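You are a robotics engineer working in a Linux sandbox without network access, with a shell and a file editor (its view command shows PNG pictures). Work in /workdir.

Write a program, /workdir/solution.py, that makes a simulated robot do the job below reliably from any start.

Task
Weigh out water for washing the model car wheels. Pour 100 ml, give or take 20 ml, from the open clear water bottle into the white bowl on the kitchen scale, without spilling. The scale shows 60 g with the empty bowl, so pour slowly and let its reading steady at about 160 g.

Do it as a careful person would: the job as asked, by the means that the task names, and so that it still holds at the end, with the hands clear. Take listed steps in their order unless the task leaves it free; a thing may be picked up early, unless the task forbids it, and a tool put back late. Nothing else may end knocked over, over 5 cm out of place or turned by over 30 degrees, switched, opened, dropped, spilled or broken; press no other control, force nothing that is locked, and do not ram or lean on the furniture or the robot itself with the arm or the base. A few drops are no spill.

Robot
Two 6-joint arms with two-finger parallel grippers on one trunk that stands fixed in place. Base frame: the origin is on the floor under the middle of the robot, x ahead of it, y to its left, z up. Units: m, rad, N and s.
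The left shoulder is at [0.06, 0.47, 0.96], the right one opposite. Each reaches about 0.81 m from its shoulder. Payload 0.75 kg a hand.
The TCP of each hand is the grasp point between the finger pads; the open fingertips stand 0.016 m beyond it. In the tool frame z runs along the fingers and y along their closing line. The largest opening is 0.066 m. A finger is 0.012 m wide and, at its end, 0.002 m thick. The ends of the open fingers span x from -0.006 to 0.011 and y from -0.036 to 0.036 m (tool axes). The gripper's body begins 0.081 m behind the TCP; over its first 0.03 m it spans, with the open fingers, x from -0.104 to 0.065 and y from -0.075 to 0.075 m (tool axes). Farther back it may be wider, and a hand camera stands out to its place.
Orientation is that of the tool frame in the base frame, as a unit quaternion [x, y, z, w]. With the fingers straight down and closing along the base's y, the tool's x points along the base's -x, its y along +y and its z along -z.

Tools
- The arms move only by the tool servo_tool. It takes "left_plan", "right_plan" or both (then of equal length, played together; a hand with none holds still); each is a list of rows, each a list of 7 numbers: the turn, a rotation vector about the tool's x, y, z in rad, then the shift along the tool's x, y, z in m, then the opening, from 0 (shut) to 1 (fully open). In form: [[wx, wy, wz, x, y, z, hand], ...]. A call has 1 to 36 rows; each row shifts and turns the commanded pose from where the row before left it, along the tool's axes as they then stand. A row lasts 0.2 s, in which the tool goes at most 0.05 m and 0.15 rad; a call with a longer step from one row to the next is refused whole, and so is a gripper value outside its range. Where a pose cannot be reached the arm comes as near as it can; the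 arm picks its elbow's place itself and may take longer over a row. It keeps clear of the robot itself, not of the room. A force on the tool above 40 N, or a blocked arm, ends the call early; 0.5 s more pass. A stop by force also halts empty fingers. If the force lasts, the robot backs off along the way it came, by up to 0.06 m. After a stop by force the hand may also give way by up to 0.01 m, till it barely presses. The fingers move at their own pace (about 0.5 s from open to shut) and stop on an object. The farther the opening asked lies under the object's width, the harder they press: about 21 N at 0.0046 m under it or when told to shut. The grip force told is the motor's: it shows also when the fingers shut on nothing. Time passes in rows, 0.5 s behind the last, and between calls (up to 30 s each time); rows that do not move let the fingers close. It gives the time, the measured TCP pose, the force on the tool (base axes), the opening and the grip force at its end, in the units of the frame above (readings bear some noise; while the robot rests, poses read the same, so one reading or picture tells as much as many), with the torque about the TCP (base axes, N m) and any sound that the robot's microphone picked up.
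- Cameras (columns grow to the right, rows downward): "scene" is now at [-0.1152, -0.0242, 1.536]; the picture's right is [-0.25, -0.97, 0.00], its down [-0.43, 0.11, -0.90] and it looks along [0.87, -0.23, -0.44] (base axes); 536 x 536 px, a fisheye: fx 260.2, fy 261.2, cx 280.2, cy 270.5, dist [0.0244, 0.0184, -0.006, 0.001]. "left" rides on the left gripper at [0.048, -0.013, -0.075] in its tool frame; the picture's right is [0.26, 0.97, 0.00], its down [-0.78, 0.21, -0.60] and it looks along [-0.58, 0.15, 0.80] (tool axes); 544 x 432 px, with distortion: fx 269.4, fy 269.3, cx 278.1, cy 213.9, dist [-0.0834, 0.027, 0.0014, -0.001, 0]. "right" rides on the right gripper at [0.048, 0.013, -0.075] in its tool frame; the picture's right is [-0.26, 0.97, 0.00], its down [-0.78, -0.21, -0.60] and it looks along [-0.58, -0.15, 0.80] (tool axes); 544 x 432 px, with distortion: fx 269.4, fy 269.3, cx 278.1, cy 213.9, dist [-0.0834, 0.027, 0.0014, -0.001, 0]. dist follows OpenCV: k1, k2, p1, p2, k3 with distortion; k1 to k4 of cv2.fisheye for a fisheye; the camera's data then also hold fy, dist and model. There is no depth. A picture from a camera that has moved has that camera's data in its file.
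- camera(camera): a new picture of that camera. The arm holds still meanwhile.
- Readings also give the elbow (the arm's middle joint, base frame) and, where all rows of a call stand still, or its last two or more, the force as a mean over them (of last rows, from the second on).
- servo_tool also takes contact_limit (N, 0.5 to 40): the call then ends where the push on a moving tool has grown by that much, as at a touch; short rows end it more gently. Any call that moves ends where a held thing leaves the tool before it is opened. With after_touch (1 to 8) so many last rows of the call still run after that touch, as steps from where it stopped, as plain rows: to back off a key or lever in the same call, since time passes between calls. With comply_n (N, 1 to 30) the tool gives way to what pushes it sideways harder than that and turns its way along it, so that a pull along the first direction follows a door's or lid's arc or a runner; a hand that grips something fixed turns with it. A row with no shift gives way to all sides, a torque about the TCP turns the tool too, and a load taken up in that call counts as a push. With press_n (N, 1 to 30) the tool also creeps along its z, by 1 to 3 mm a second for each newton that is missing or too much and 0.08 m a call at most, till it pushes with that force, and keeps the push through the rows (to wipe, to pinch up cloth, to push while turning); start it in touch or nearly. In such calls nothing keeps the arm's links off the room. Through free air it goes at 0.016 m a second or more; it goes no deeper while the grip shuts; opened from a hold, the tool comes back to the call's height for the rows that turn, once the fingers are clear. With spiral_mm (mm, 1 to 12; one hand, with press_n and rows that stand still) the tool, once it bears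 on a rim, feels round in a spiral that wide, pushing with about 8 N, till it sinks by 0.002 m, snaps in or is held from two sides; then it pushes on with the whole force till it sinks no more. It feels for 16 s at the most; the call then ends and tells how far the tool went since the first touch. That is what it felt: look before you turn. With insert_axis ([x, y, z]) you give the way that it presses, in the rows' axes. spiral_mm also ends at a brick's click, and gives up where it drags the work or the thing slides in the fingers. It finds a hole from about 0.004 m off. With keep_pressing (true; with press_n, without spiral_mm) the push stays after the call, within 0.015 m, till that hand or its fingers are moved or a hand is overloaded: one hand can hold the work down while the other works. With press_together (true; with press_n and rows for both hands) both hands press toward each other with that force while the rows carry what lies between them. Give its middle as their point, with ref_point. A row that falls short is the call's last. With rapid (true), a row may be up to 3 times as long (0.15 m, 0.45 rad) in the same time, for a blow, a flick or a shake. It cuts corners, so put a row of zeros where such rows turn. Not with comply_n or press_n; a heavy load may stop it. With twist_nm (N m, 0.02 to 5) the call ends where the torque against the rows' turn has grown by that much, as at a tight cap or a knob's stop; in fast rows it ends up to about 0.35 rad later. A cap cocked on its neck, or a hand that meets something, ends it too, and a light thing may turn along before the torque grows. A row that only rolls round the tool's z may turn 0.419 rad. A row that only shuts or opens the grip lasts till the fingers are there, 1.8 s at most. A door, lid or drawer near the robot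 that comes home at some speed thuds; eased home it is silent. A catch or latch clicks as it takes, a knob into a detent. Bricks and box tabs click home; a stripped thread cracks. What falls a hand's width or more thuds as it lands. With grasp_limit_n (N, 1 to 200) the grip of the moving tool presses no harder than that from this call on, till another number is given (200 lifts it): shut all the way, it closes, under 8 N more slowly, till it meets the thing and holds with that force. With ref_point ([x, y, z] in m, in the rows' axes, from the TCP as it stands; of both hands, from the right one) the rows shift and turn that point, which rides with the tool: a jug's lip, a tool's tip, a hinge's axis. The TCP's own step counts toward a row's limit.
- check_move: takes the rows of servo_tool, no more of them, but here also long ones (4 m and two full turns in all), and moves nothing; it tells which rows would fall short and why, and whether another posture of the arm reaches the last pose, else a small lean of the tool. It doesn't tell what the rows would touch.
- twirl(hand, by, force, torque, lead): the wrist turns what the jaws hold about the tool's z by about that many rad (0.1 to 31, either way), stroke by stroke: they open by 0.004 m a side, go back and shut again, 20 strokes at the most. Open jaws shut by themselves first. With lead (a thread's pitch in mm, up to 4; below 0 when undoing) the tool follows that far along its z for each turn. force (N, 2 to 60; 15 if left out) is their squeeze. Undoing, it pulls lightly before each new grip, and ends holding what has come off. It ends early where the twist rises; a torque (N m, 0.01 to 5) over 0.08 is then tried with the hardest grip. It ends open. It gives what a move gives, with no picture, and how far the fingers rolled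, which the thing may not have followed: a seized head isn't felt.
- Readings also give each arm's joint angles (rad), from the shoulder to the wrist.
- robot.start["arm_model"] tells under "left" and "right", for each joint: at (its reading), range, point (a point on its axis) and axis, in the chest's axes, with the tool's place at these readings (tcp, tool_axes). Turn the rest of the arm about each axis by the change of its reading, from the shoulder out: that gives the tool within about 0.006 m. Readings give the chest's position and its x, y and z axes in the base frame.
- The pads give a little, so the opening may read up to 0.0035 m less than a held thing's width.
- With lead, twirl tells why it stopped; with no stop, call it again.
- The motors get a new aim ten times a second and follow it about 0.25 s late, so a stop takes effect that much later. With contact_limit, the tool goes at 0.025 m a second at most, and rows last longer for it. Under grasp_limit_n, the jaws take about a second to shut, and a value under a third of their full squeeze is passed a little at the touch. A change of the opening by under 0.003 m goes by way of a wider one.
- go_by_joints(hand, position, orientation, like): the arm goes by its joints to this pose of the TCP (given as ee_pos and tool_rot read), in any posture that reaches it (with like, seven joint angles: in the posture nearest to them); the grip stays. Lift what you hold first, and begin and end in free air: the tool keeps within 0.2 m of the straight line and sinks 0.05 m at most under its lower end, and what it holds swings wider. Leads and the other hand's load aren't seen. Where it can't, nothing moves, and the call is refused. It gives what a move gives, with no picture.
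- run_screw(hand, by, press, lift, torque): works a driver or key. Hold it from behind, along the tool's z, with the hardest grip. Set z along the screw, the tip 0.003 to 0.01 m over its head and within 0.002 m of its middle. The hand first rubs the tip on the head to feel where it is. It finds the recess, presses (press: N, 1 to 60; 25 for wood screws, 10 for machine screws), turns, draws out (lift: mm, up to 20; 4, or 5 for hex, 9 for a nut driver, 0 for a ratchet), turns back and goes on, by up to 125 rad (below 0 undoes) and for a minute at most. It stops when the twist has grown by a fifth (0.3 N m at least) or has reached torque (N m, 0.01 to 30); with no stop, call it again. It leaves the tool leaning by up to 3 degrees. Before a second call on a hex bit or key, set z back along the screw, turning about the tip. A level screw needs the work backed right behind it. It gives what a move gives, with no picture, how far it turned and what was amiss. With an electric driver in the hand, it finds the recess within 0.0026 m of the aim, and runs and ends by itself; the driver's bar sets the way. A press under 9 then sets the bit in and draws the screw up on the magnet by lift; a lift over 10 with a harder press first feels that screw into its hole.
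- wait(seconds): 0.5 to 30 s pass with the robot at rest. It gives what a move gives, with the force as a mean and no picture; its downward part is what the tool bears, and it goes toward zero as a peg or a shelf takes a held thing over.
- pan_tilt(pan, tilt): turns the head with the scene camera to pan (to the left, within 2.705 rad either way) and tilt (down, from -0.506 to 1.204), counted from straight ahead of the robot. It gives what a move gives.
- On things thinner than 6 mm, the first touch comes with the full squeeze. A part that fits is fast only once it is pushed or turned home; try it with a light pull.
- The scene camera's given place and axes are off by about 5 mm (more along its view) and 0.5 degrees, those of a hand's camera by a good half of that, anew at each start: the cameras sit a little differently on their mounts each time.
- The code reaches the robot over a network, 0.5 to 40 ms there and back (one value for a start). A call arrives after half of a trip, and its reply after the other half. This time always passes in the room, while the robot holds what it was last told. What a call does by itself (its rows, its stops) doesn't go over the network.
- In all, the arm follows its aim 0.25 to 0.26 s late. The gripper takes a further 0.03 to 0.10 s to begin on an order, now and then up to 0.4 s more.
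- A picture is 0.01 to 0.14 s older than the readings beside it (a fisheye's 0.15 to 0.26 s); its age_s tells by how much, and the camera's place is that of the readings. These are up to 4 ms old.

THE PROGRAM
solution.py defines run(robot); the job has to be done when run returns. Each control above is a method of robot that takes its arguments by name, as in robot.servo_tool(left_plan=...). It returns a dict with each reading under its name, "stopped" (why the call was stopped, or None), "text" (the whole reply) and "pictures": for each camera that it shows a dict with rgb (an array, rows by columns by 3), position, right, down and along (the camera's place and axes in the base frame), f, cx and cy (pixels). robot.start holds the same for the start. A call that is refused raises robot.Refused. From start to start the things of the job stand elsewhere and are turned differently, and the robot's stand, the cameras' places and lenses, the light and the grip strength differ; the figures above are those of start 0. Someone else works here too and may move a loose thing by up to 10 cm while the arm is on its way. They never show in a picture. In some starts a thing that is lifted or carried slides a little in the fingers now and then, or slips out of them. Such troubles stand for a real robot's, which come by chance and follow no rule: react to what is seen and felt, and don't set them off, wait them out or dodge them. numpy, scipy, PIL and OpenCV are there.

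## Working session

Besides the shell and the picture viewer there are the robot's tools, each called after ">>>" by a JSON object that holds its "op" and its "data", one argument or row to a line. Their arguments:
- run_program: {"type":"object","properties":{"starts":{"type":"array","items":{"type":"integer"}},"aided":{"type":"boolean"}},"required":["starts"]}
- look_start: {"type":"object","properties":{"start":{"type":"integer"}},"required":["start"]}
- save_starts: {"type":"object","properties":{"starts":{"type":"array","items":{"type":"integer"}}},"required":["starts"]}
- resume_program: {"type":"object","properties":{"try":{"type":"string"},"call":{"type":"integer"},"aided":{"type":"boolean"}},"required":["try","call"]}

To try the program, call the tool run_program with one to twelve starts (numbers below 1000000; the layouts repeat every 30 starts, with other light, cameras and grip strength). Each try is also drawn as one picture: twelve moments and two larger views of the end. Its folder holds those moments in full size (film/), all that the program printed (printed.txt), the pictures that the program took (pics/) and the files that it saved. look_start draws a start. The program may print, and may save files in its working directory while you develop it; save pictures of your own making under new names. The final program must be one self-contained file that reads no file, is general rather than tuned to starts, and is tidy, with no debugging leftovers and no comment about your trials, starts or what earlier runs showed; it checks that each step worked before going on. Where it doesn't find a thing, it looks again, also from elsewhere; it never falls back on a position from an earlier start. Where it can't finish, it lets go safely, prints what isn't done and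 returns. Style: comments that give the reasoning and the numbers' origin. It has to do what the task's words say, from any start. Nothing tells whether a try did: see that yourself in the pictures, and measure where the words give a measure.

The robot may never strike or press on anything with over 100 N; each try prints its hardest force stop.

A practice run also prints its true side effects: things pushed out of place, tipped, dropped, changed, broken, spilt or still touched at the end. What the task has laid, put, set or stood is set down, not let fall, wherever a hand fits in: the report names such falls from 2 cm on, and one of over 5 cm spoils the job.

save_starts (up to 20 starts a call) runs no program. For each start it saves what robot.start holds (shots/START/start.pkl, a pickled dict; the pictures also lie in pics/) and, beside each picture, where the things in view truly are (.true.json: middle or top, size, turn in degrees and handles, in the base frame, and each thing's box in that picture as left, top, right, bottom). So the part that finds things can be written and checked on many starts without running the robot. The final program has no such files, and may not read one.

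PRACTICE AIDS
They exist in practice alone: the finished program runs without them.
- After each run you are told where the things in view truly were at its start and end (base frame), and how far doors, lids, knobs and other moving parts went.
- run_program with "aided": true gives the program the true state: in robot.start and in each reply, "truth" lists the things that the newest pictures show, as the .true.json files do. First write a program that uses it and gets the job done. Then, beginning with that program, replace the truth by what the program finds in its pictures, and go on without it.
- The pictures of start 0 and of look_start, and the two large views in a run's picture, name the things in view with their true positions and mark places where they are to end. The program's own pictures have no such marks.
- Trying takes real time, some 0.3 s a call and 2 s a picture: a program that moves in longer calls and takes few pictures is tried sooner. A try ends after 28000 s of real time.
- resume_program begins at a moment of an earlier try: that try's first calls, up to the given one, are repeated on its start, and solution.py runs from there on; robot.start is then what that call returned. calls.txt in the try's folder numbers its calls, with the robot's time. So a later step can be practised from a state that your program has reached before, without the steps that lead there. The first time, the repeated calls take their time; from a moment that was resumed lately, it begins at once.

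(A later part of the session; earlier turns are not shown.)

```bash
cd /workdir; sed -n 728,1024p solution.py
```

```text
                    self.home_heading = self.heading
                return True
            self.right.grip(shut=False)
        self.withdraw()
        return False

    def held_middle(self):
        return self.right.place + self.error @ self.right.axes @ self.held[0]

    def held_axis(self):
        return self.error @ self.right.axes @ self.held[1]

    def see_hold(self):
        """See how the bottle lies in the fingers now."""
        self.held_opening = self.right.opening
        if self.held_opening < HELD_OPENING:
            # The label is out of view, but the opening tells how far up the shoulder the
            # pads are: it starts 0.043 above them and narrows by 1 mm in every 1.9.
            slide = min(0.043 + 1.9 * (0.0595 - self.held_opening), RING_H - GRIP_H)
            self.held = -slide * self.held[1], self.held[1]
            return
        view = self.in_tool_frame(self.look("right"))
        seen = fit_bottle(view, *self.held, 0.015) or fit_bottle(view, *self.held, 0.045)
        self.held = seen or self.held

    def check_hold(self, look=True):
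        """Raise Slipped if the pads have left the bottle's body, or its foot may be dragging."""
        if self.right.opening < self.held_opening - 0.003:
            raise Slipped
        if look:
            before = self.held[0]
            self.see_hold()
            if np.linalg.norm(self.held[0] - before) > 0.018:
                raise Slipped

    def fit_to_pour(self):
        """Small slides are allowed for in the aim; after larger ones the grip is in doubt."""
        (low, _, ahead), axis = self.held
        return abs(low) < 0.018 and abs(ahead) < 0.01 and abs(axis[2]) < np.sin(np.radians(12))

    # ---- the scale

    def watch_scale(self):
        """Put the left camera where it sees both the bowl and the display."""
        self.stand_upright()
        hand = self.left
        for change in ([0, 0, 0], [-0.02, -0.02, 0.02], [-0.01, 0.03, 0.03]):
            bowl = spot_bowl(self.overview())  # it may have been moved since it was last seen
            self.bowl = self.bowl if bowl is None else bowl
            hand.move_to(self.bowl + WATCH_PLACE + change, WATCH_AXES)
            view = self.look("left")
            rim = fit_bowl(view, self.bowl)
            if rim is None or np.linalg.norm(rim[0] - self.bowl) > 0.08:  # more than the arm errs
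                continue
            # The hand lies some degrees off its reading, enough for a finger to hide the
            # display or a part of the rim. So turn it about the camera, and look again.
            swing = turn_onto(unit(self.bowl - view.eye), unit(rim[0] - view.eye))
            hand.move_to(view.eye + swing @ (hand.place - view.eye), swing @ hand.axes)
            rim = fit_bowl(self.look("left"), rim[0])
            if rim is None:
                continue
            self.anchor = rim[0], turn_onto(rim[1], UP)
            self.display = find_display(self.look_from_left_hand(), self.bowl)
            if self.display is not None:
                return
        raise Trouble("the scale's display cannot be read")

    def grams_in(self, view):
        grams, match = read_display(view, self.display)
        return grams if match > 0.75 else None  # good readings match by over 0.9

    def weigh(self):
        """Read the scale till it has stayed the same for a second."""
        before = None
        for _ in range(10):
            grams = self.grams_in(self.look_from_left_hand())
            if grams is None:
                self.watch_scale()
            elif before is None or abs(grams - before) > 1:
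                self.readings.update(self.robot.wait(seconds=0.8))
            elif grams < self.grams - 5:
                raise Trouble(f"the scale shows {grams} g, where {self.grams} g should be on it")
            else:
                self.grams = grams
                return
            before = grams
        raise Trouble("the scale's reading does not steady")

    def poured(self):
        """Within a third of the tolerance, topping up would gain nothing."""
        return self.grams > GOAL_GRAMS - TOLERANCE_GRAMS / 3

    # ---- carrying and pouring

    def carry(self, middle, axes):
        """Bring the bottle's middle to a place and the hand to these (true) axes.

        It goes in strides, each of which checks the hold and mends the height. When the
        shoulder joint changes direction, the hand would else stray by 0.025 up or down.
        """
        hand = self.right
        start, start_axes = self.held_middle(), self.error @ hand.axes
        rotvec = Rotation.from_matrix(start_axes.T @ axes).as_rotvec()
        strides = int(max(np.linalg.norm(middle - start) / 0.02, np.linalg.norm(rotvec) / 0.12)) + 1
        lag = np.zeros(3)
        for k in range(1, strides + 5):
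            part = min(k / strides, 1)
            next_axes = start_axes @ turn(part * rotvec)
            place = start + part * (middle - start) - next_axes @ self.held[0]
            hand.head_for(place, self.error.T @ next_axes, speed=0.05)
            self.check_hold()
            lag += place - hand.place
            arrived = part == 1 and np.linalg.norm(middle - self.held_middle()) < 0.004
            # The joints' play explains a lag of 0.035; beyond that, something is in the way.
            if arrived or np.linalg.norm(lag) > 0.055:
                break

    def shift_bottle(self, shift):
        """Carry it by a shift, turned as it is, unless that is within the joints' play."""
        if np.linalg.norm(shift) > 0.007:
            self.carry(self.held_middle() + shift, self.error @ self.right.axes)

    def aloft(self, place):
        return at_height(place, self.home[2] + LIFT)

    def lift(self):
        self.shift_bottle(self.aloft(self.held_middle()) - self.held_middle())

    def short_of_bowl(self, distance, heading):
        """The place at carrying height that lies so far to the right of the bowl's middle."""
        return self.aloft(self.bowl + self.offset - distance * facing(heading)[:, 1])

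    def beside_bowl(self, heading):
        """The place for the bottle's middle from which it tips to the left into the bowl."""
        return self.short_of_bowl(BOTTLE_H - GRIP_H + MOUTH_SHORT, heading)

    def bring_to_bowl(self):
        # Turned to the right of the arm's line, so that the bottle's foot swings out
        # towards the table's front edge and not into what stands at the back.
        self.pour_heading = heading_from_shoulder(self.beside_bowl(self.heading)) - np.radians(12)
        place = self.beside_bowl(self.pour_heading)
        self.lift()
        self.carry(place, facing(self.pour_heading))
        if np.linalg.norm(place - self.held_middle()) > 0.015:
            raise Trouble("the arm does not get the bottle to the bowl")

    def tilt(self):
        """How far the hand is rolled to the left, towards the bowl."""
        axes = self.error @ self.right.axes
        return np.arctan2(-axes[2, 1], -axes[2, 0])

    def tipped(self):
        return self.held is not None and self.tilt() > np.radians(10)

    def roll_to(self, tilt):
        """Roll the wrist alone, which leaves the other joints where they have settled."""
        self.right.nudge(rotvec=[0, 0, self.tilt() - tilt])

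    def mouth_miss(self, view, slack):
        """How far the left camera sees the mouth beside its reckoned place, or None if unseen."""
        reckoned = self.held_middle() + (RING_H - GRIP_H) * self.held_axis() - self.offset
        ring = fit_ring(view, reckoned, self.held_axis(), slack)
        if ring is None:
            return None
        # Depth comes from the ring's size alone and may be 0.015 off, so it counts half.
        miss, ray = ring - reckoned, unit(reckoned - view.eye)
        return at_height(miss - 0.5 * (miss @ ray) * ray, 0)

    def aim_mouth(self):
        """With the bottle tipped too little to pour, get the mouth over the bowl and see that it is."""
        self.roll_to(DRY_TILT)
        self.check_hold()
        for _ in range(4):
            level = self.error @ self.right.axes @ turn([0, 0, self.tilt() - np.pi / 2])
            mouth = self.right.place + level @ (self.held[0] + (BOTTLE_H - GRIP_H) * self.held[1])
            self.shift_bottle(self.short_of_bowl(MOUTH_SHORT, self.pour_heading) - mouth)
            miss = self.mouth_miss(self.look_from_left_hand(), 0.05)
            # The reckoning and this check are each good to 0.01, and the bowl has 0.04 to
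            # spare; so the reckoning stands where glare hides the ring.
            if miss is None or np.linalg.norm(miss) < 0.018:
                return
            self.offset -= miss
        raise Trouble("the mouth does not come over the bowl")

    def pour_a_while(self):
        """Tip in small steps, no faster than the scale follows; tip back at the goal or in doubt."""
        log = []
        for _ in range(120):  # 100 ml take some 45 steps
            view = self.look_from_left_hand()
            grams, miss = self.grams_in(view), self.mouth_miss(view, 0.03)
            if grams is None or (log and grams < log[-1][1] - 5):
                break
            if miss is not None and np.linalg.norm(miss) > 0.03:
                break
            log.append((self.readings["t"], grams))
            then, earlier = log[max(len(log) - 3, 0)]
            flow = (grams - earlier) / max(log[-1][0] - then, 0.5)
            if grams + 0.5 * flow >= GOAL_GRAMS:  # half a second passes till the flow stops
                break
            if self.tilt() > MAX_TILT:
                raise Trouble("no more water comes out of the bottle")
            # Near level, one degree more lets out 19 ml within some 2 s.
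            if grams <= log[0][1] + 1:
                step = 3 if self.tilt() < np.radians(76) else 0.7
            else:
                step = 0.35 if flow < np.clip((GOAL_GRAMS - grams) / 5, 1.5, 5) else 0
            self.right.nudge(rotvec=[0, 0, -np.radians(step)])
            self.check_hold(look=False)
        self.roll_to(DRY_TILT)
        self.check_hold()

    def pour(self):
        """Pour till the scale is steady near the goal, or the grip is in doubt."""
        self.watch_scale()
        for _ in range(8):
            self.weigh()
            if not self.poured() and not self.tipped():
                self.bring_to_bowl()
            if self.poured() or not self.fit_to_pour():
                return
            self.aim_mouth()
            self.pour_a_while()
        raise Trouble("the pouring was broken off again and again")

    # ---- putting the bottle back

    def stand_upright(self):
        """Roll a tipped bottle back, from where its foot clears the bowl and the scale."""
        if self.tipped():
            if self.tilt() > DRY_TILT + np.radians(3):
                self.roll_to(DRY_TILT)
            middle = self.right.place + facing(self.pour_heading) @ self.held[0]
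            self.shift_bottle(self.beside_bowl(self.pour_heading) - middle)
            self.roll_to(0)
            self.check_hold()

    def put_back(self):
        """Stand the held bottle where it was taken, turned as it was."""
        self.stand_upright()
        self.lift()
        # At the height at which it was taken, the table bears the bottle again; 2 mm make sure.
        for place in (self.aloft(self.home), self.home - 0.002 * UP):
            axes = facing(self.home_heading)
            self.carry(place, turn_onto(axes @ self.held[1], UP) @ axes)

    def bottle_stands(self):
        """Upright, and lower than the arm's sag could still hold it off the table."""
        upright = angle_between(self.held_axis(), UP) < np.radians(15)
        return upright and self.held_middle()[2] < self.home[2] + SAG

    def let_go(self):
        """Open the hand, but only once the bottle stands on the table or is gone from it."""
        for _ in range(4):
            if self.right.opening < 2 * MOUTH_R - 0.004:
                break
            self.see_hold()
            if self.bottle_stands():
                break
            try:
                self.put_back()
            except Slipped:
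                pass
        self.right.grip(shut=False)
        self.held = None
        # A finger that brushes back along the body spins the bottle. So rise to where it
        # is narrow first: 0.065, and 0.025 more for the joints' play.
        self.right.nudge(0.09 * UP, speed=0.04)
        self.withdraw()

    # ---- the whole job

    def do(self):
        """Take, pour, put back; and again from the start for whatever a slip has left undone."""
        self.get_ready()
        for _ in range(10):
            bottle = self.find_things()
            if self.poured() and np.linalg.norm(bottle - self.home_seen) < 0.03:
                return
            if self.take_bottle(bottle):
                try:
                    if not self.poured():
                        self.pour()
                    self.put_back()
                except Slipped:
                    pass
                self.let_go()
        raise Trouble("the bottle could not be taken and held")

    def clear_away(self):
        """Leave the bottle standing and both hands clear, wherever the job has got to."""
        if self.held is not None:
            self.let_go()
        self.withdraw()
        self.right.move_to(*RIGHT_REST)
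        self.left.move_to(*LEFT_REST)
```

```bash
cd /workdir/runs/024_start1027; python3 - <<'E'
import cv2,numpy as np
names=['047_right','049_right','057_right','137_left','139_left','141_left','143_left','166_scene','188_right','199_left','215_right','225_scene']
T=[]
for n in names:
    im=cv2.imread('pics/%s.png'%n)
    if 'scene' in n: im=im[150:366,170:442]
    im=cv2.resize(im,(476,378),interpolation=cv2.INTER_CUBIC)
    cv2.putText(im,n,(4,18),0,0.6,(0,255,255),2);T.append(im)
cv2.imwrite('/workdir/pics/chk1027.png',np.vstack([np.hstack(T[i:i+4]) for i in (0,4,8)]))
E
```

```text
(no output)
```

View /workdir/pics/chk1027.png

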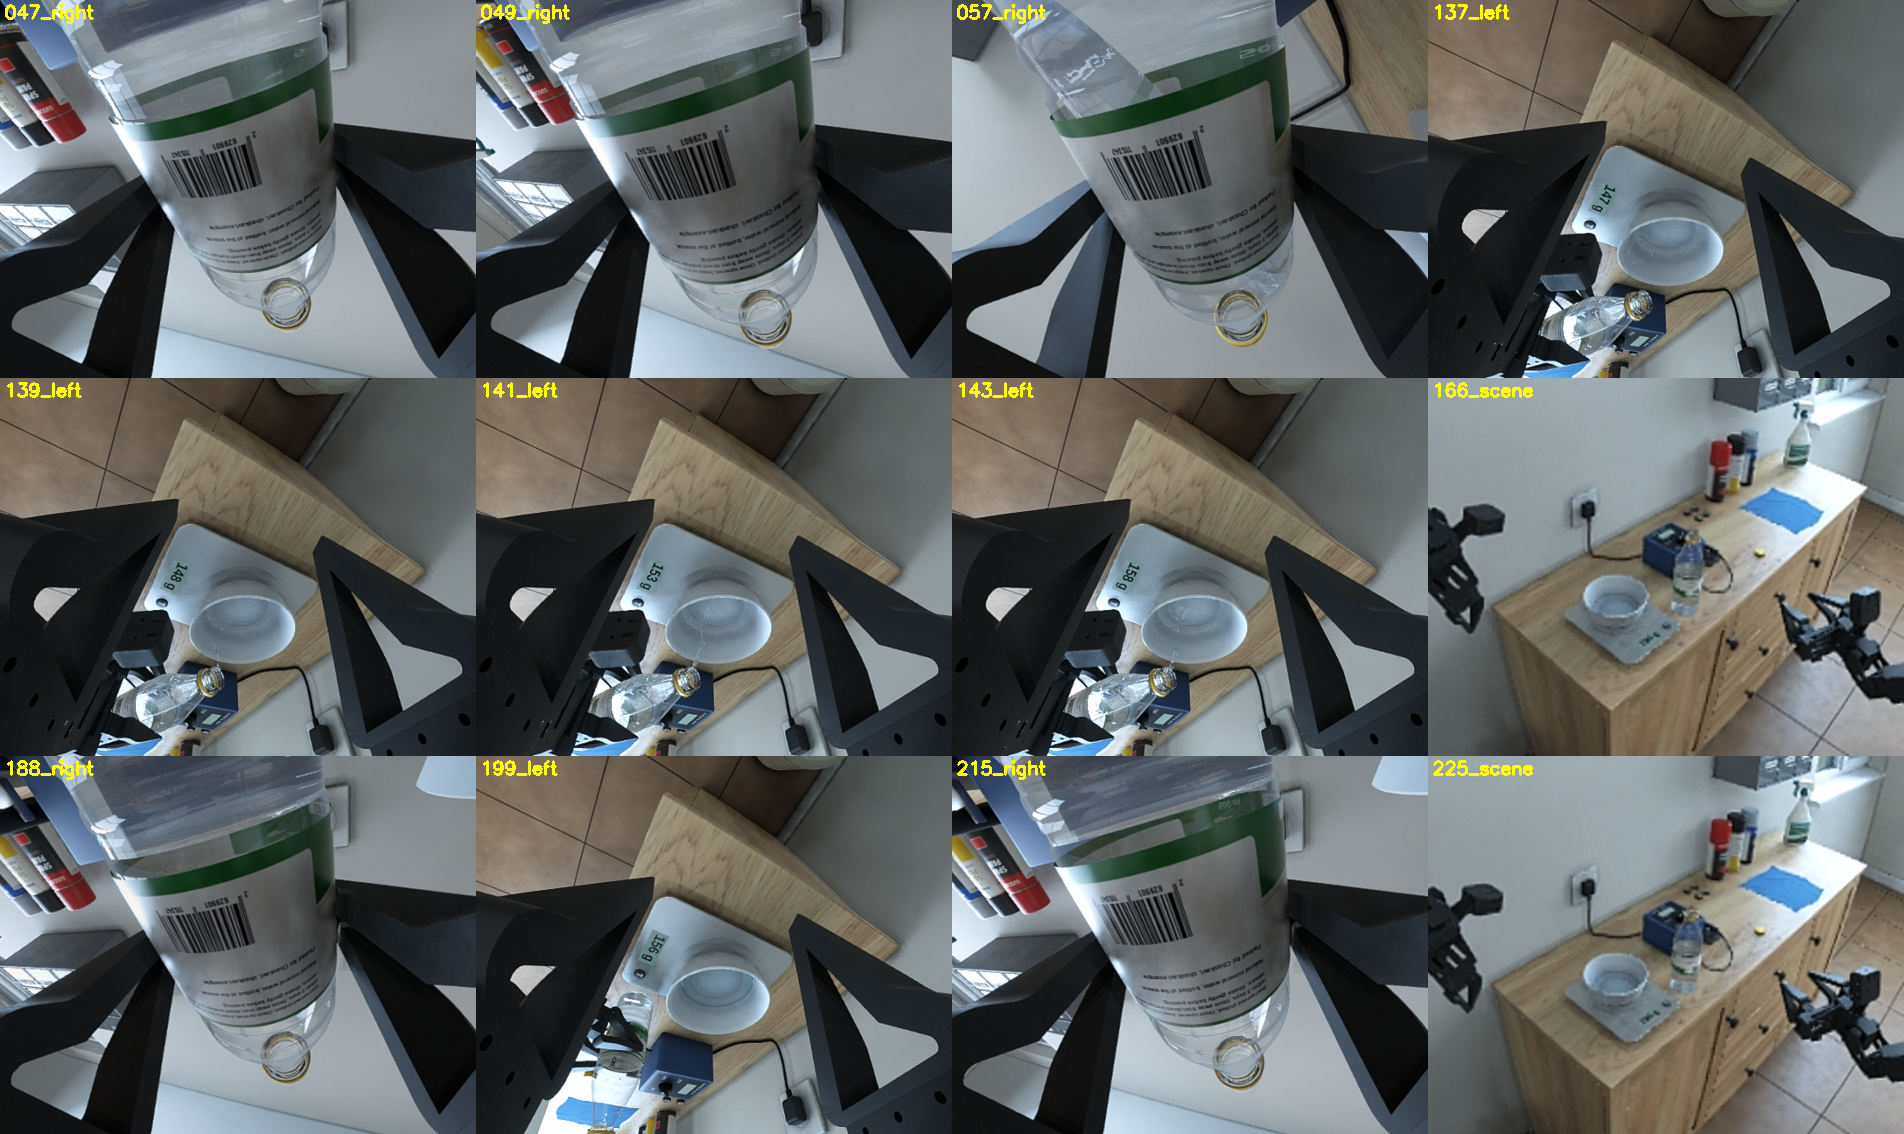

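```bash
cd /workdir/runs/024_start1027; ls film; head -5 calls.txt; sed -n 1,68p /workdir/solution.py | cut -c1-200
```

```text
00_0s.png
01_15s.png
02_29s.png
03_44s.png
04_60s.png
05_76s.png
06_87s.png
07_108s.png
08_121s.png
09_138s.png
10_161s.png
11_180s.png
1 1.8 s go_by_joints
2 2.5 s servo_tool
3 6.2 s go_by_joints
4 6.9 s servo_tool
5 8.2 s pan_tilt
"""Pour 100 ml from the water bottle into the bowl on the kitchen scale.

The head camera finds the bowl and the bottle. The right hand takes the bottle
from the side, steered by its own camera, holds it beside the bowl and pours by
rolling the wrist. The left hand's camera checks that the mouth is over the bowl
and reads the scale. Then the bottle goes back to where it stood.

Lengths are in m and angles in rad, in the robot's base frame unless told.
"""
import cv2
import numpy as np
from scipy.spatial.transform import Rotation

# Sizes of the things, measured in hand-camera pictures.
TABLE_Z = 0.800
BODY_R, BOTTLE_H, MOUTH_R = 0.032, 0.213, 0.012
LABEL_LOW, LABEL_HIGH = 0.0618, 0.1115  # its green edges, over the bottle's foot
RING_R, RING_H = 0.0145, 0.198  # the yellow ring under the mouth
RING_RIDGE_R = 0.0138  # the middle of its band, as it shows from the mouth's side
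RIM_R, RIM_Z = 0.069, 0.879  # the bowl as it stands on the scale
DISPLAY_Z, DISPLAY_SIZE = 0.818, np.array([0.062, 0.024])

# The hand reaches 0.065 below its TCP, so a grip 0.1 over the foot clears the
# scale (0.021 high) and still lies on the straight part of the bottle.
GRIP_H = 0.100
HELD_OPENING = 0.056  # the body reads 0.059 in the pads; less is shoulder or air

# Stages of the approach: the gap from the TCP to the bottle's axis, and how far the hand
# may be off sideways and in height before it goes on. The open fingers have only 1 mm
# to spare on each side; at a gap of 0.038 their tips are still 10 mm clear, at 0.025 only 2.
APPROACH = [(0.11, 0.012, 0.02), (0.06, 0.004, 0.01), (0.038, 0.0015, 0.008),
            (0.025, 0.0006, 0.012), (0.012, 0.0008, 0.012), (0.0, 0.003, 0.012)]
SAG = 0.008  # the bottle's weight bends the arm by so much, which the readings do not show
LIFT = SAG + 0.027  # the foot is carried just higher than the scale, so that a slip is harmless

EMPTY_GRAMS, GOAL_GRAMS, TOLERANCE_GRAMS = 60, 160, 20
MOUTH_SHORT = 0.022  # the mouth stays short of the bowl's middle, as the stream arcs forward
DRY_TILT = np.radians(68)  # the bottle is under half full and runs only from about 85 degrees
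MAX_TILT = np.radians(104)  # the bottle is empty, and its neck nears the rim

UP = np.array([0.0, 0.0, 1.0])
RIGHT_SHOULDER = np.array([0.06, -0.47, 0.96])
CAMERA_IN_RIGHT_TOOL = np.array([0.048, 0.013, -0.075])
WORKPLACE = np.array([0.6, -0.05])  # middle of what both arms can reach

# The display's digits and its "g", averaged from pictures. Darker marks are more ink.
GLYPH_ART = """
|..:o##o:. |  .:oo:.  | .:oooo:. | .oo##o:..|    .:oo:.|.:o#oo#o:.|  :o##oo. |:o######o:| .:o###o:.| .:o##o:. |           |
|.:#####o:.| .o###o.  |.:o#####:.|.o######o:|   .:###:.|:o###ooo:.| :o#####:.|:o#######:|.:###o##o:|.o######:.|           |
|:o#o::o#o.|.:oo##o.  |:ooo.:o#o:|:o#o::o#o:|  .:o###:.|:o#o..    |.o#o..:o:.|.....:o#o:|.o#o..o#o:|:o#o.:o#o.|   ....... |
|:##:..:#o.|.:::o#:.  |.::. .:#o:|:::  .o#o.|  .o###o:.|:oo:.     |.oo:      |     :o#:.|:o#:  :#o:|:oo.  :oo:| .o##oooo: |
|:##:  :oo:|   .oo:   |     .o#o.|    .:o#:.| .:ooooo: |:o#ooo::. |:oo::::.  |    .o#o. |.ooo::o#o.|:#o.  :#o:|.o##ooo##o.|
|:#o:  :#o:|   .o#:   |    .o##: |   :o##o. | :o:.:#o: |:o######:.|:######o:.|    :#o:  | :o####o. |:oo:.:o#o:|.o#o..:o#o.|
|:#o.  :#o:|   .o#:   |   .o#o:. |  .:o##o. |.:o..:#o: |::o::oo#o:|:##o:o##o.|   .o#:.  | :o#o##o: |:o##oo###:|:##:  .oo:.|
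|o#o.  :#o.|   .oo:   |  .o#o:   |   .::o#o.|:oo..:#o:.| ..  .:#o:|:#o.  :#o:|  .:#o.   |:oo:..o#o.|.:ooooo#o:|:##:  .oo: |
|:#o.  :oo.|   :o#:   | :o#o.    | ..  .o#o.|o##oo###o:|      :oo:|:oo.  :#o:|  .o#:.   |o#o.  :oo:|  ....o#o.|:##:  .oo: |
|:oo:..o#:.|   :o#:   |.o#o:     |:oo. .o#o.|ooooo###o.|:::. .:#o:|:oo: .:#o.|  :##:    |o#o.  :#o.|..:...oo: |:##o..:o#: |
|.o#ooo#o. | .:o##o:..|:##o::::. |o##o::##o.|... .:oo. |:o#o:oo#:.|.ooo::oo: | .:#o.    |:##o::o#:.|:ooo:o#o. |.o##ooo##: |
| :o###o:  |.oo####o:.|o####o#o:.|.:o##ooo. |     :o:. |.:o##oo:. | :o###o:  | .:oo.    |.:o###o:. |.:o##oo.  | :o##oo#o: |
|  .:::.   |.:::::::. |.:::::::. |  .:::.   |     ...  |  .:::.   |  .:::.   |  ...     | ..:::.   | ..::..   |  ....:oo: |
|          |          |          |          |          |          |          |          |          |          | .::..:oo. |
|          |          |          |          |          |          |          |          |          |          |.:o#oooo:  |
|          |          |          |          |          |          |          |          |          |          | .:ooo:.   |
|          |          |          |          |          |          |          |          |          |          |           |
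"""
GLYPH_CELL = {2: 0.00125, 3: 0.00116}  # three digits are shown a little smaller
```

View /workdir/runs/024_start1027/film.png

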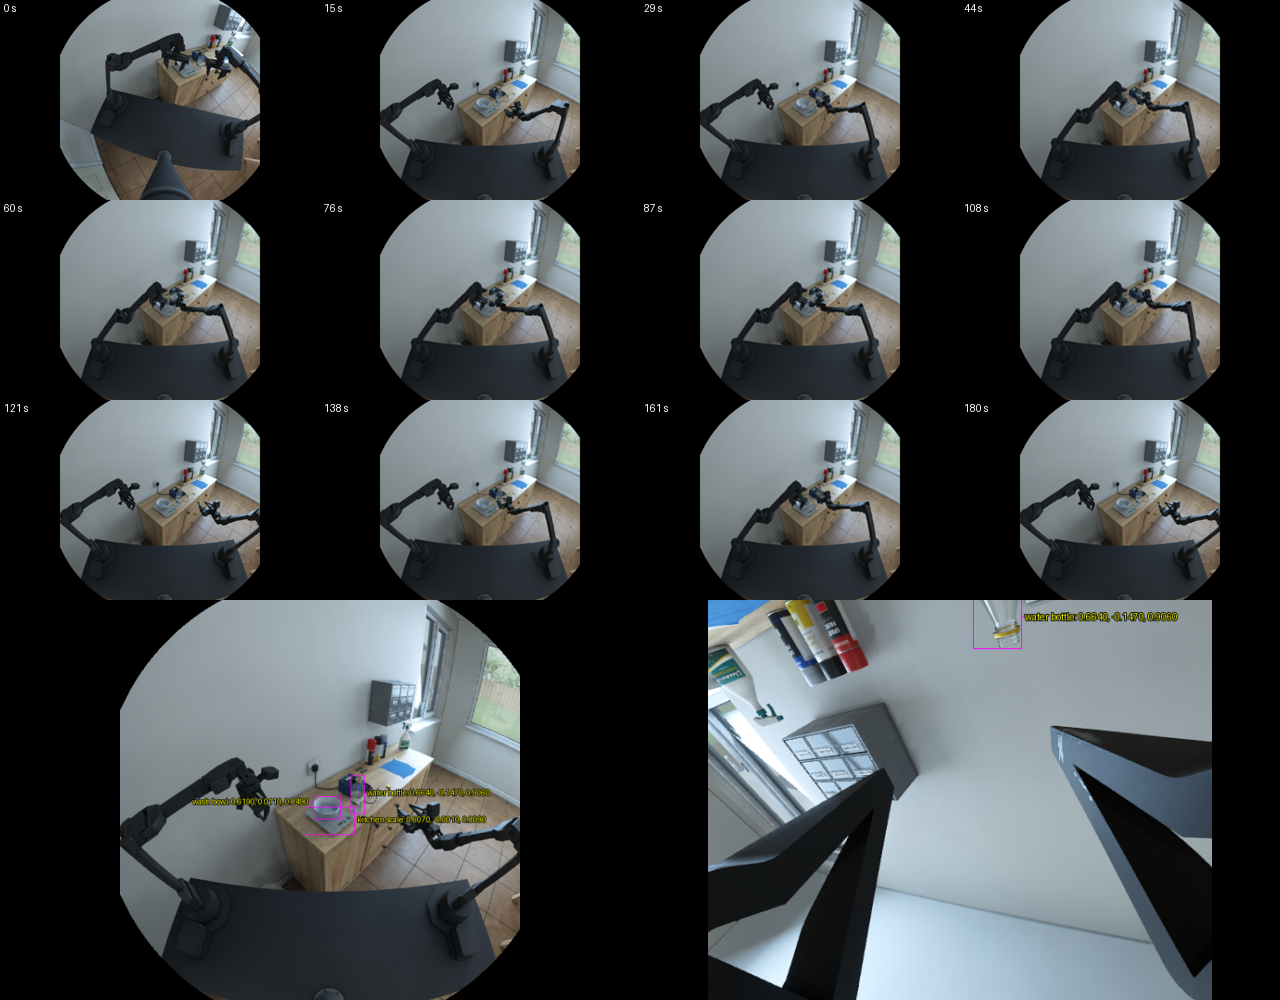

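```bash
cd /workdir; cp solution.py dev/final_073808.py; md5sum dev/final_073808.py; cat > dev/probe_look.py <<'E'
def run(robot):
    s = robot.start
    for k in ("t", "right_ee_pos", "right_tool_rot", "right_opening", "right_grip_force", "right_contact_force", "stopped"):
        print(k, s.get(k))
    print(s.get("text", "")[:1500])
    for c in ("right", "left", "scene"):
        r = robot.camera(camera=c)
        print(c, r.get("right_opening"), [t for t in r.get("truth", []) if "bottle" in str(t.get("name", ""))])
E
cp dev/probe_look.py solution.py
```

```text
073808303ea0c6c9fdbf251f8b9261bb  dev/final_073808.py
```

>>> {"op": "resume_program", "data": {
  "try": "024_start1027",
  "call": 131,
  "aided": true
}}

```text
start 1027: the program ran to its end; ended at 94 s after 3 calls; force stops 0; side effects: water tipped; picture: runs/025_start1027/film.png
truly, at the start (base frame, m): water bottle middle [0.663, -0.148, 0.906], turned -177.0 degrees; wash bowl middle [0.619, 0.011, 0.849], turned -135.0 degrees; kitchen scale tare button middle [0.585, -0.101, 0.819], slid to -0.0 (shut 0.0, open 0.002); kitchen scale middle [0.607, -0.001, 0.809], turned -45.0 degrees
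truly, at the end (base frame, m): water bottle middle [0.653, -0.119, 0.936], turned -167.0 degrees; wash bowl middle [0.619, 0.011, 0.849], turned -135.0 degrees; kitchen scale tare button middle [0.585, -0.101, 0.819], slid to -0.0 (shut 0.0, open 0.002); soldering station heat dial middle [0.826, -0.15, 0.887], turned to 0.0 degrees (shut 0.0, open 270.0); kitchen scale middle [0.607, -0.001, 0.809], turned -45.0 degrees; soldering station middle [0.861, -0.157, 0.84], turned -45.0 degrees; soldering station cord middle [0.864, 0.033, 0.827]; soldering station plug middle [0.882, 0.09, 0.94], turned -45.0 degrees
truly, parts that move: kitchen scale tare button slides from 0 (shut) to 2 (open) mm: -0 at the start, -0 to -0 on the way, -0 at the end; soldering station heat dial turns from 0 (shut) to 270 (open) degrees: 0 at the start, 0 to 0 on the way, 0 at the end
t 93.5
right_ee_pos [0.6681, -0.1405, 0.9354]
right_tool_rot [-0.455, 0.528, -0.348, 0.627]
right_opening 0.0554
right_grip_force 30.0
right_contact_force [-7.2, -6.1, 1.0]
stopped None
t: 93.5
left_ee_pos: [0.4254, 0.0525, 0.9955]
left_tool_rot: [0.242, 0.97, 0.006, -0.006]
left_contact_force: [0.2, -1.4, -1.4]
left_wrist_torque: [0.17, 0.12, -0.02]
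left_opening: 0.066
left_grip_force: 0.0
left_joint angles: [0.853, 0.97, 0.0, 0.206, -0.003, 1.981, 0.361]
left_elbow: [0.2467, 0.2587, 1.0783]
right_ee_pos: [0.6681, -0.1405, 0.9354]
right_tool_rot: [-0.455, 0.528, -0.348, 0.627]
right_contact_force: [-7.2, -6.1, 1.0]
right_wrist_torque: [-0.11, 0.31, 0.24]
right_opening: 0.0554
right_grip_force: 30.0
right_joint angles: [0.611, 0.853, 0.0, 1.368, 0.599, -0.777, -1.684]
right_elbow: [0.2777, -0.3194, 1.1136]
right joints allow a turn about the tool's z of: [4.712, -1.396]
chest position: [-0.0, 0.0001, 0.9602]
chest axes: [[1.0, 0.0, 0.0], [0.0, 1.0, 0.0], [0.0, 0.0, 1.0]]
head pan, tilt: [0.0, 0.7]
right None [{'name': 'water bottle', 'centre': [0.653, -0.119, 0.936], 'size': [0.064, 0.064, 0.213], 'yaw': -167.0, 'tilt': 69, 'foot_top_z': [0.858, 1.014]}]
left None [{'name': 'water bottle', 'centre': [0.653, -0.119, 0.936], 'size': [0.064, 0.064, 0.213], 'yaw': -167.0, 'tilt': 69, 'foot_top_z': [0.858, 1.014]}]
scene None [{'name': 'water bottle', 'centre': [0.653, -0.119, 0.936], 'size': [0.064, 0.064, 0.213], 'yaw': -167.0, 'tilt': 69, 'foot_top_z': [0.858, 1.014]}]
```

```bash
cd /workdir; cp dev/final_073808.py solution.py; md5sum solution.py; ls -dt runs/* | head -3
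```

```text
073808303ea0c6c9fdbf251f8b9261bb  solution.py
runs/025_start1027
runs/024_start1027
runs/024_start1029
```

```bash
cd /workdir/runs/025_start1027; ls pics; python3 - <<'E'
import cv2,numpy as np,glob
F=[ '/workdir/runs/024_start1027/pics/057_right.png']+sorted(glob.glob('pics/*.png'))[-3:]
T=[]
for f in F:
    im=cv2.imread(f)
    if 'scene' in f: im=im[180:330,200:390]
    im=cv2.resize(im,(680,540),interpolation=cv2.INTER_CUBIC)
    cv2.putText(im,f[-14:],(4,18),0,0.6,(0,255,255),2);T.append(im)
cv2.imwrite('/workdir/pics/chk1027b.png',np.vstack([np.hstack(T[:2]),np.hstack(T[2:])]))
E
```

```text
149_right.json
149_right.png
150_left.json
150_left.png
151_scene.json
151_scene.png
```

View /workdir/pics/chk1027b.png

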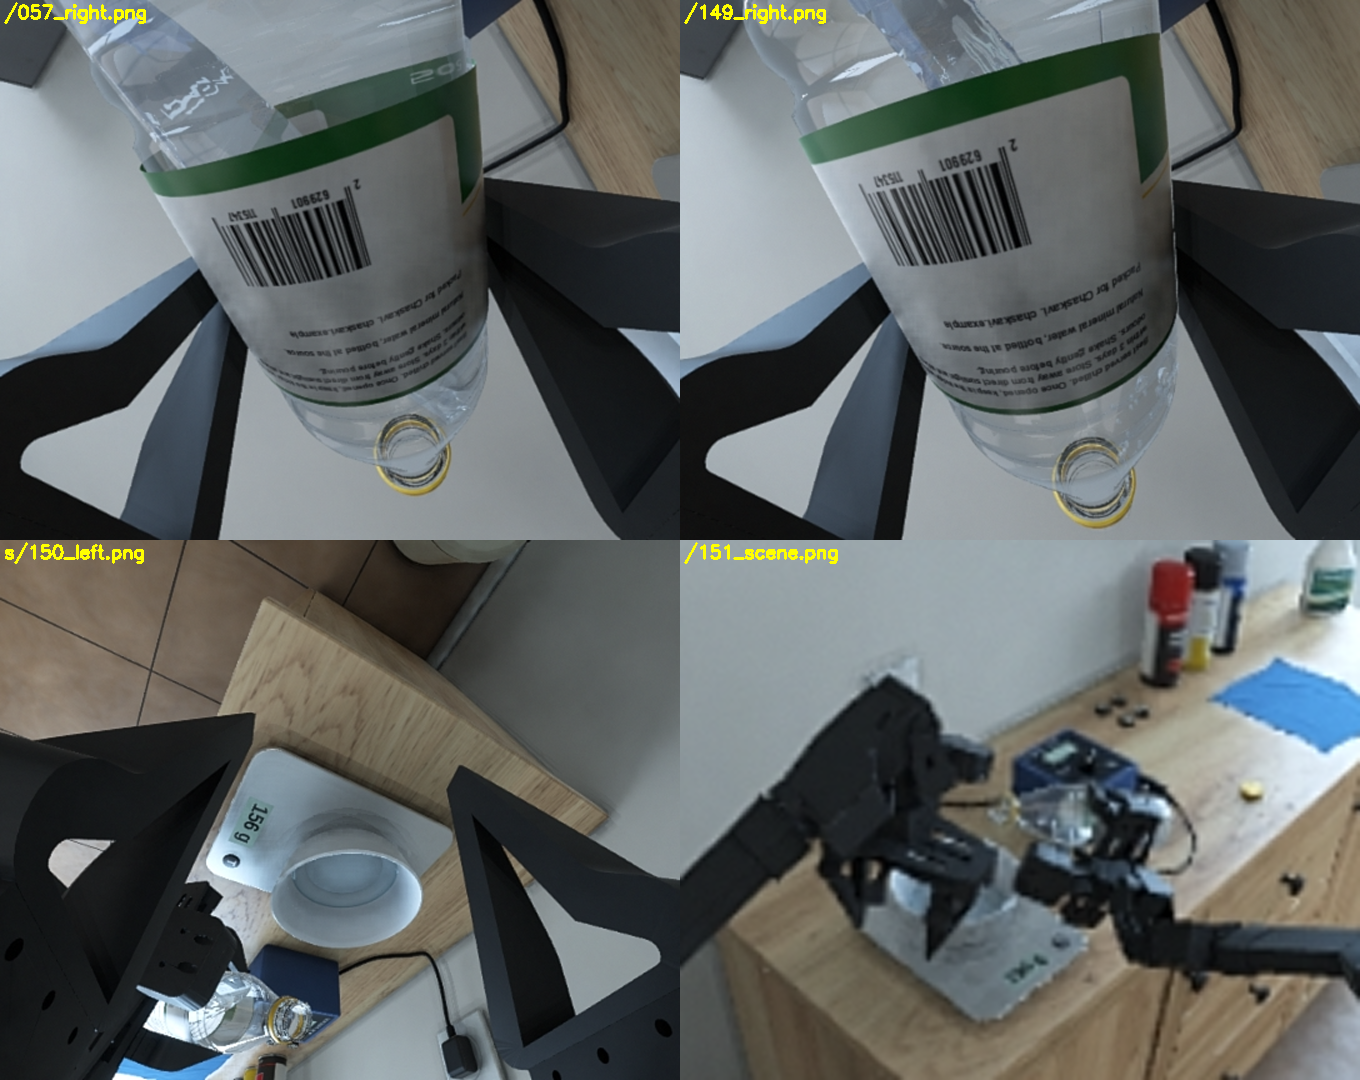

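```bash
cd /workdir; cat > dev/probe_look.py <<'E'
def run(robot):
    s = robot.start
    for k in ("t", "right_ee_pos", "right_tool_rot", "right_opening", "right_grip_force", "stopped"):
        print(k, s.get(k))
    for c in ("right", "scene"):
        r = robot.camera(camera=c)
    print([t for t in r.get("truth", []) if "bottle" in str(t.get("name", ""))])
E
cp dev/probe_look.py solution.py
```

```text
(no output)
```

>>> {"op": "resume_program", "data": {
  "try": "024_start1027",
  "call": 135,
  "aided": true
}}

```text
start 1027: the program ran to its end; ended at 101 s after 2 calls; force stops 0; side effects: none; picture: runs/026_start1027/film.png
truly, at the start (base frame, m): water bottle middle [0.663, -0.148, 0.906], turned -177.0 degrees; wash bowl middle [0.619, 0.011, 0.849], turned -135.0 degrees; kitchen scale tare button middle [0.585, -0.101, 0.819], slid to -0.0 (shut 0.0, open 0.002); kitchen scale middle [0.607, -0.001, 0.809], turned -45.0 degrees
truly, at the end (base frame, m): water bottle middle [0.643, -0.124, 0.991], turned 173.0 degrees; wash bowl middle [0.619, 0.011, 0.849], turned -135.0 degrees; kitchen scale tare button middle [0.585, -0.101, 0.819], slid to -0.0 (shut 0.0, open 0.002); soldering station heat dial middle [0.826, -0.15, 0.887], turned to 0.0 degrees (shut 0.0, open 270.0); kitchen scale middle [0.607, -0.001, 0.809], turned -45.0 degrees; soldering station middle [0.861, -0.157, 0.84], turned -45.0 degrees; soldering iron cord middle [0.77, -0.246, 0.808]; soldering station plug middle [0.882, 0.09, 0.94], turned -45.0 degrees; soldering station cord middle [0.864, 0.033, 0.827]
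truly, parts that move: kitchen scale tare button slides from 0 (shut) to 2 (open) mm: -0 at the start, -0 to -0 on the way, -0 at the end; soldering station heat dial turns from 0 (shut) to 270 (open) degrees: 0 at the start, 0 to 0 on the way, 0 at the end
t 101.2
right_ee_pos [0.6582, -0.143, 0.9889]
right_tool_rot [-0.086, 0.692, 0.062, 0.714]
right_opening 0.0554
right_grip_force 29.9
stopped None
[{'name': 'water bottle', 'centre': [0.643, -0.124, 0.991], 'size': [0.064, 0.064, 0.213], 'yaw': 173.0, 'tilt': 9, 'foot_top_z': [0.88, 1.102]}]
```

>>> {"op": "resume_program", "data": {
  "try": "024_start1027",
  "call": 139,
  "aided": true
}}

```text
start 1027: the program ran to its end; ended at 106 s after 2 calls; force stops 0; side effects: water does not stay where it was left; picture: runs/027_start1027/film.png
truly, at the start (base frame, m): water bottle middle [0.663, -0.148, 0.906], turned -177.0 degrees; wash bowl middle [0.619, 0.011, 0.849], turned -135.0 degrees; kitchen scale tare button middle [0.585, -0.101, 0.819], slid to -0.0 (shut 0.0, open 0.002); kitchen scale middle [0.607, -0.001, 0.809], turned -45.0 degrees
truly, at the end (base frame, m): water bottle middle [0.653, -0.154, 0.956], turned -173.0 degrees; wash bowl middle [0.619, 0.011, 0.849], turned -135.0 degrees; kitchen scale tare button middle [0.585, -0.101, 0.819], slid to -0.0 (shut 0.0, open 0.002); soldering station heat dial middle [0.826, -0.15, 0.887], turned to 0.0 degrees (shut 0.0, open 270.0); soldering iron cord middle [0.77, -0.246, 0.808]; kitchen scale middle [0.607, -0.001, 0.809], turned -45.0 degrees; soldering station middle [0.861, -0.157, 0.84], turned -45.0 degrees; soldering iron middle [0.903, -0.193, 0.834], turned -45.0 degrees; soldering station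 cord middle [0.864, 0.033, 0.827]; soldering station plug middle [0.882, 0.09, 0.94], turned -45.0 degrees
truly, parts that move: kitchen scale tare button slides from 0 (shut) to 2 (open) mm: -0 at the start, -0 to -0 on the way, -0 at the end; soldering station heat dial turns from 0 (shut) to 270 (open) degrees: 0 at the start, 0 to 0 on the way, 0 at the end
t 105.6
right_ee_pos [0.6694, -0.1699, 0.9585]
right_tool_rot [-0.157, 0.7, 0.141, 0.682]
right_opening 0.055
right_grip_force 28.6
stopped None
[{'name': 'water bottle', 'centre': [0.653, -0.154, 0.956], 'size': [0.064, 0.064, 0.213], 'yaw': -173.0, 'tilt': 6, 'foot_top_z': [0.846, 1.066]}]
```

>>> {"op": "resume_program", "data": {
  "try": "024_start1027",
  "call": 141,
  "aided": true
}}

```text
start 1027: the program ran to its end; ended at 108 s after 2 calls; force stops 0; side effects: none; picture: runs/028_start1027/film.png
truly, at the start (base frame, m): water bottle middle [0.663, -0.148, 0.906], turned -177.0 degrees; wash bowl middle [0.619, 0.011, 0.849], turned -135.0 degrees; kitchen scale tare button middle [0.585, -0.101, 0.819], slid to -0.0 (shut 0.0, open 0.002); kitchen scale middle [0.607, -0.001, 0.809], turned -45.0 degrees
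truly, at the end (base frame, m): water bottle middle [0.663, -0.151, 0.906], turned -171.0 degrees; wash bowl middle [0.619, 0.011, 0.849], turned -135.0 degrees; kitchen scale tare button middle [0.585, -0.101, 0.819], slid to -0.0 (shut 0.0, open 0.002); soldering station heat dial middle [0.826, -0.15, 0.887], turned to 0.0 degrees (shut 0.0, open 270.0); soldering iron cord middle [0.77, -0.246, 0.808]; kitchen scale middle [0.607, -0.001, 0.809], turned -45.0 degrees; soldering station middle [0.861, -0.157, 0.84], turned -45.0 degrees; soldering iron middle [0.903, -0.193, 0.834], turned -45.0 degrees; soldering station cord middle [0.864, 0.033, 0.827]; soldering station plug middle [0.882, 0.09, 0.94], turned -45.0 degrees; lid middle [0.884, -0.389, 0.806], turned -135.0 degrees
truly, parts that move: kitchen scale tare button slides from 0 (shut) to 2 (open) mm: -0 at the start, -0 to -0 on the way, -0 at the end; soldering station heat dial turns from 0 (shut) to 270 (open) degrees: 0 at the start, 0 to 0 on the way, 0 at the end
t 107.6
right_ee_pos [0.6696, -0.1699, 0.9536]
right_tool_rot [-0.16, 0.701, 0.136, 0.682]
right_opening 0.066
right_grip_force 0.1
stopped None
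[{'name': 'water bottle', 'centre': [0.663, -0.151, 0.906], 'size': [0.064, 0.064, 0.213], 'yaw': -171.0, 'tilt': 0, 'foot_top_z': [0.8, 1.013]}]
```

```bash
cd /workdir; cp dev/final_073808.py solution.py; md5sum solution.py; ls -dt runs/* | head -4; ls dev; cat dev/build.sh
```

```text
073808303ea0c6c9fdbf251f8b9261bb  solution.py
runs/028_start1027
runs/027_start1027
runs/026_start1027
runs/025_start1027
build.sh
cam.py
data.py
data2.py
dbg.py
fin.py
final_073808.py
glyph.pkl
glyphs.txt
kin.py
lg.py
main.py
main_old.py
mont.py
part1.py
part1_v1.py
part2.py
part2_v1.py
probe_look.py
set.pkl
t1.py
t10.py
t11.py
t12.py
t13.py
t14.py
t15.py
t16.py
t17.py
t18.py
t19.py
t2.py
t20.py
t21.py
t22.py
t23.py
t24.py
t25.py
t26.py
t27.py
t28.py
t29.py
t3.py
t30.py
t31.py
t32.py
t33.py
t34.py
t35.py
t36.py
t36_main.pkl
t36_main_old.pkl
t36a.log
t36b.log
t37.py
t38.py
t4.py
t5.py
t6.py
t7.py
t8.py
t9.py
tail_look.py
tail_up.py
vis.py
cd /workdir/dev; cat part1.py part2.py > main.py
if [ "$1" = final ]; then cp main.py ../solution.py; else cat main.py dbg.py > ../solution.py; fi
python3 -c "import main"
```

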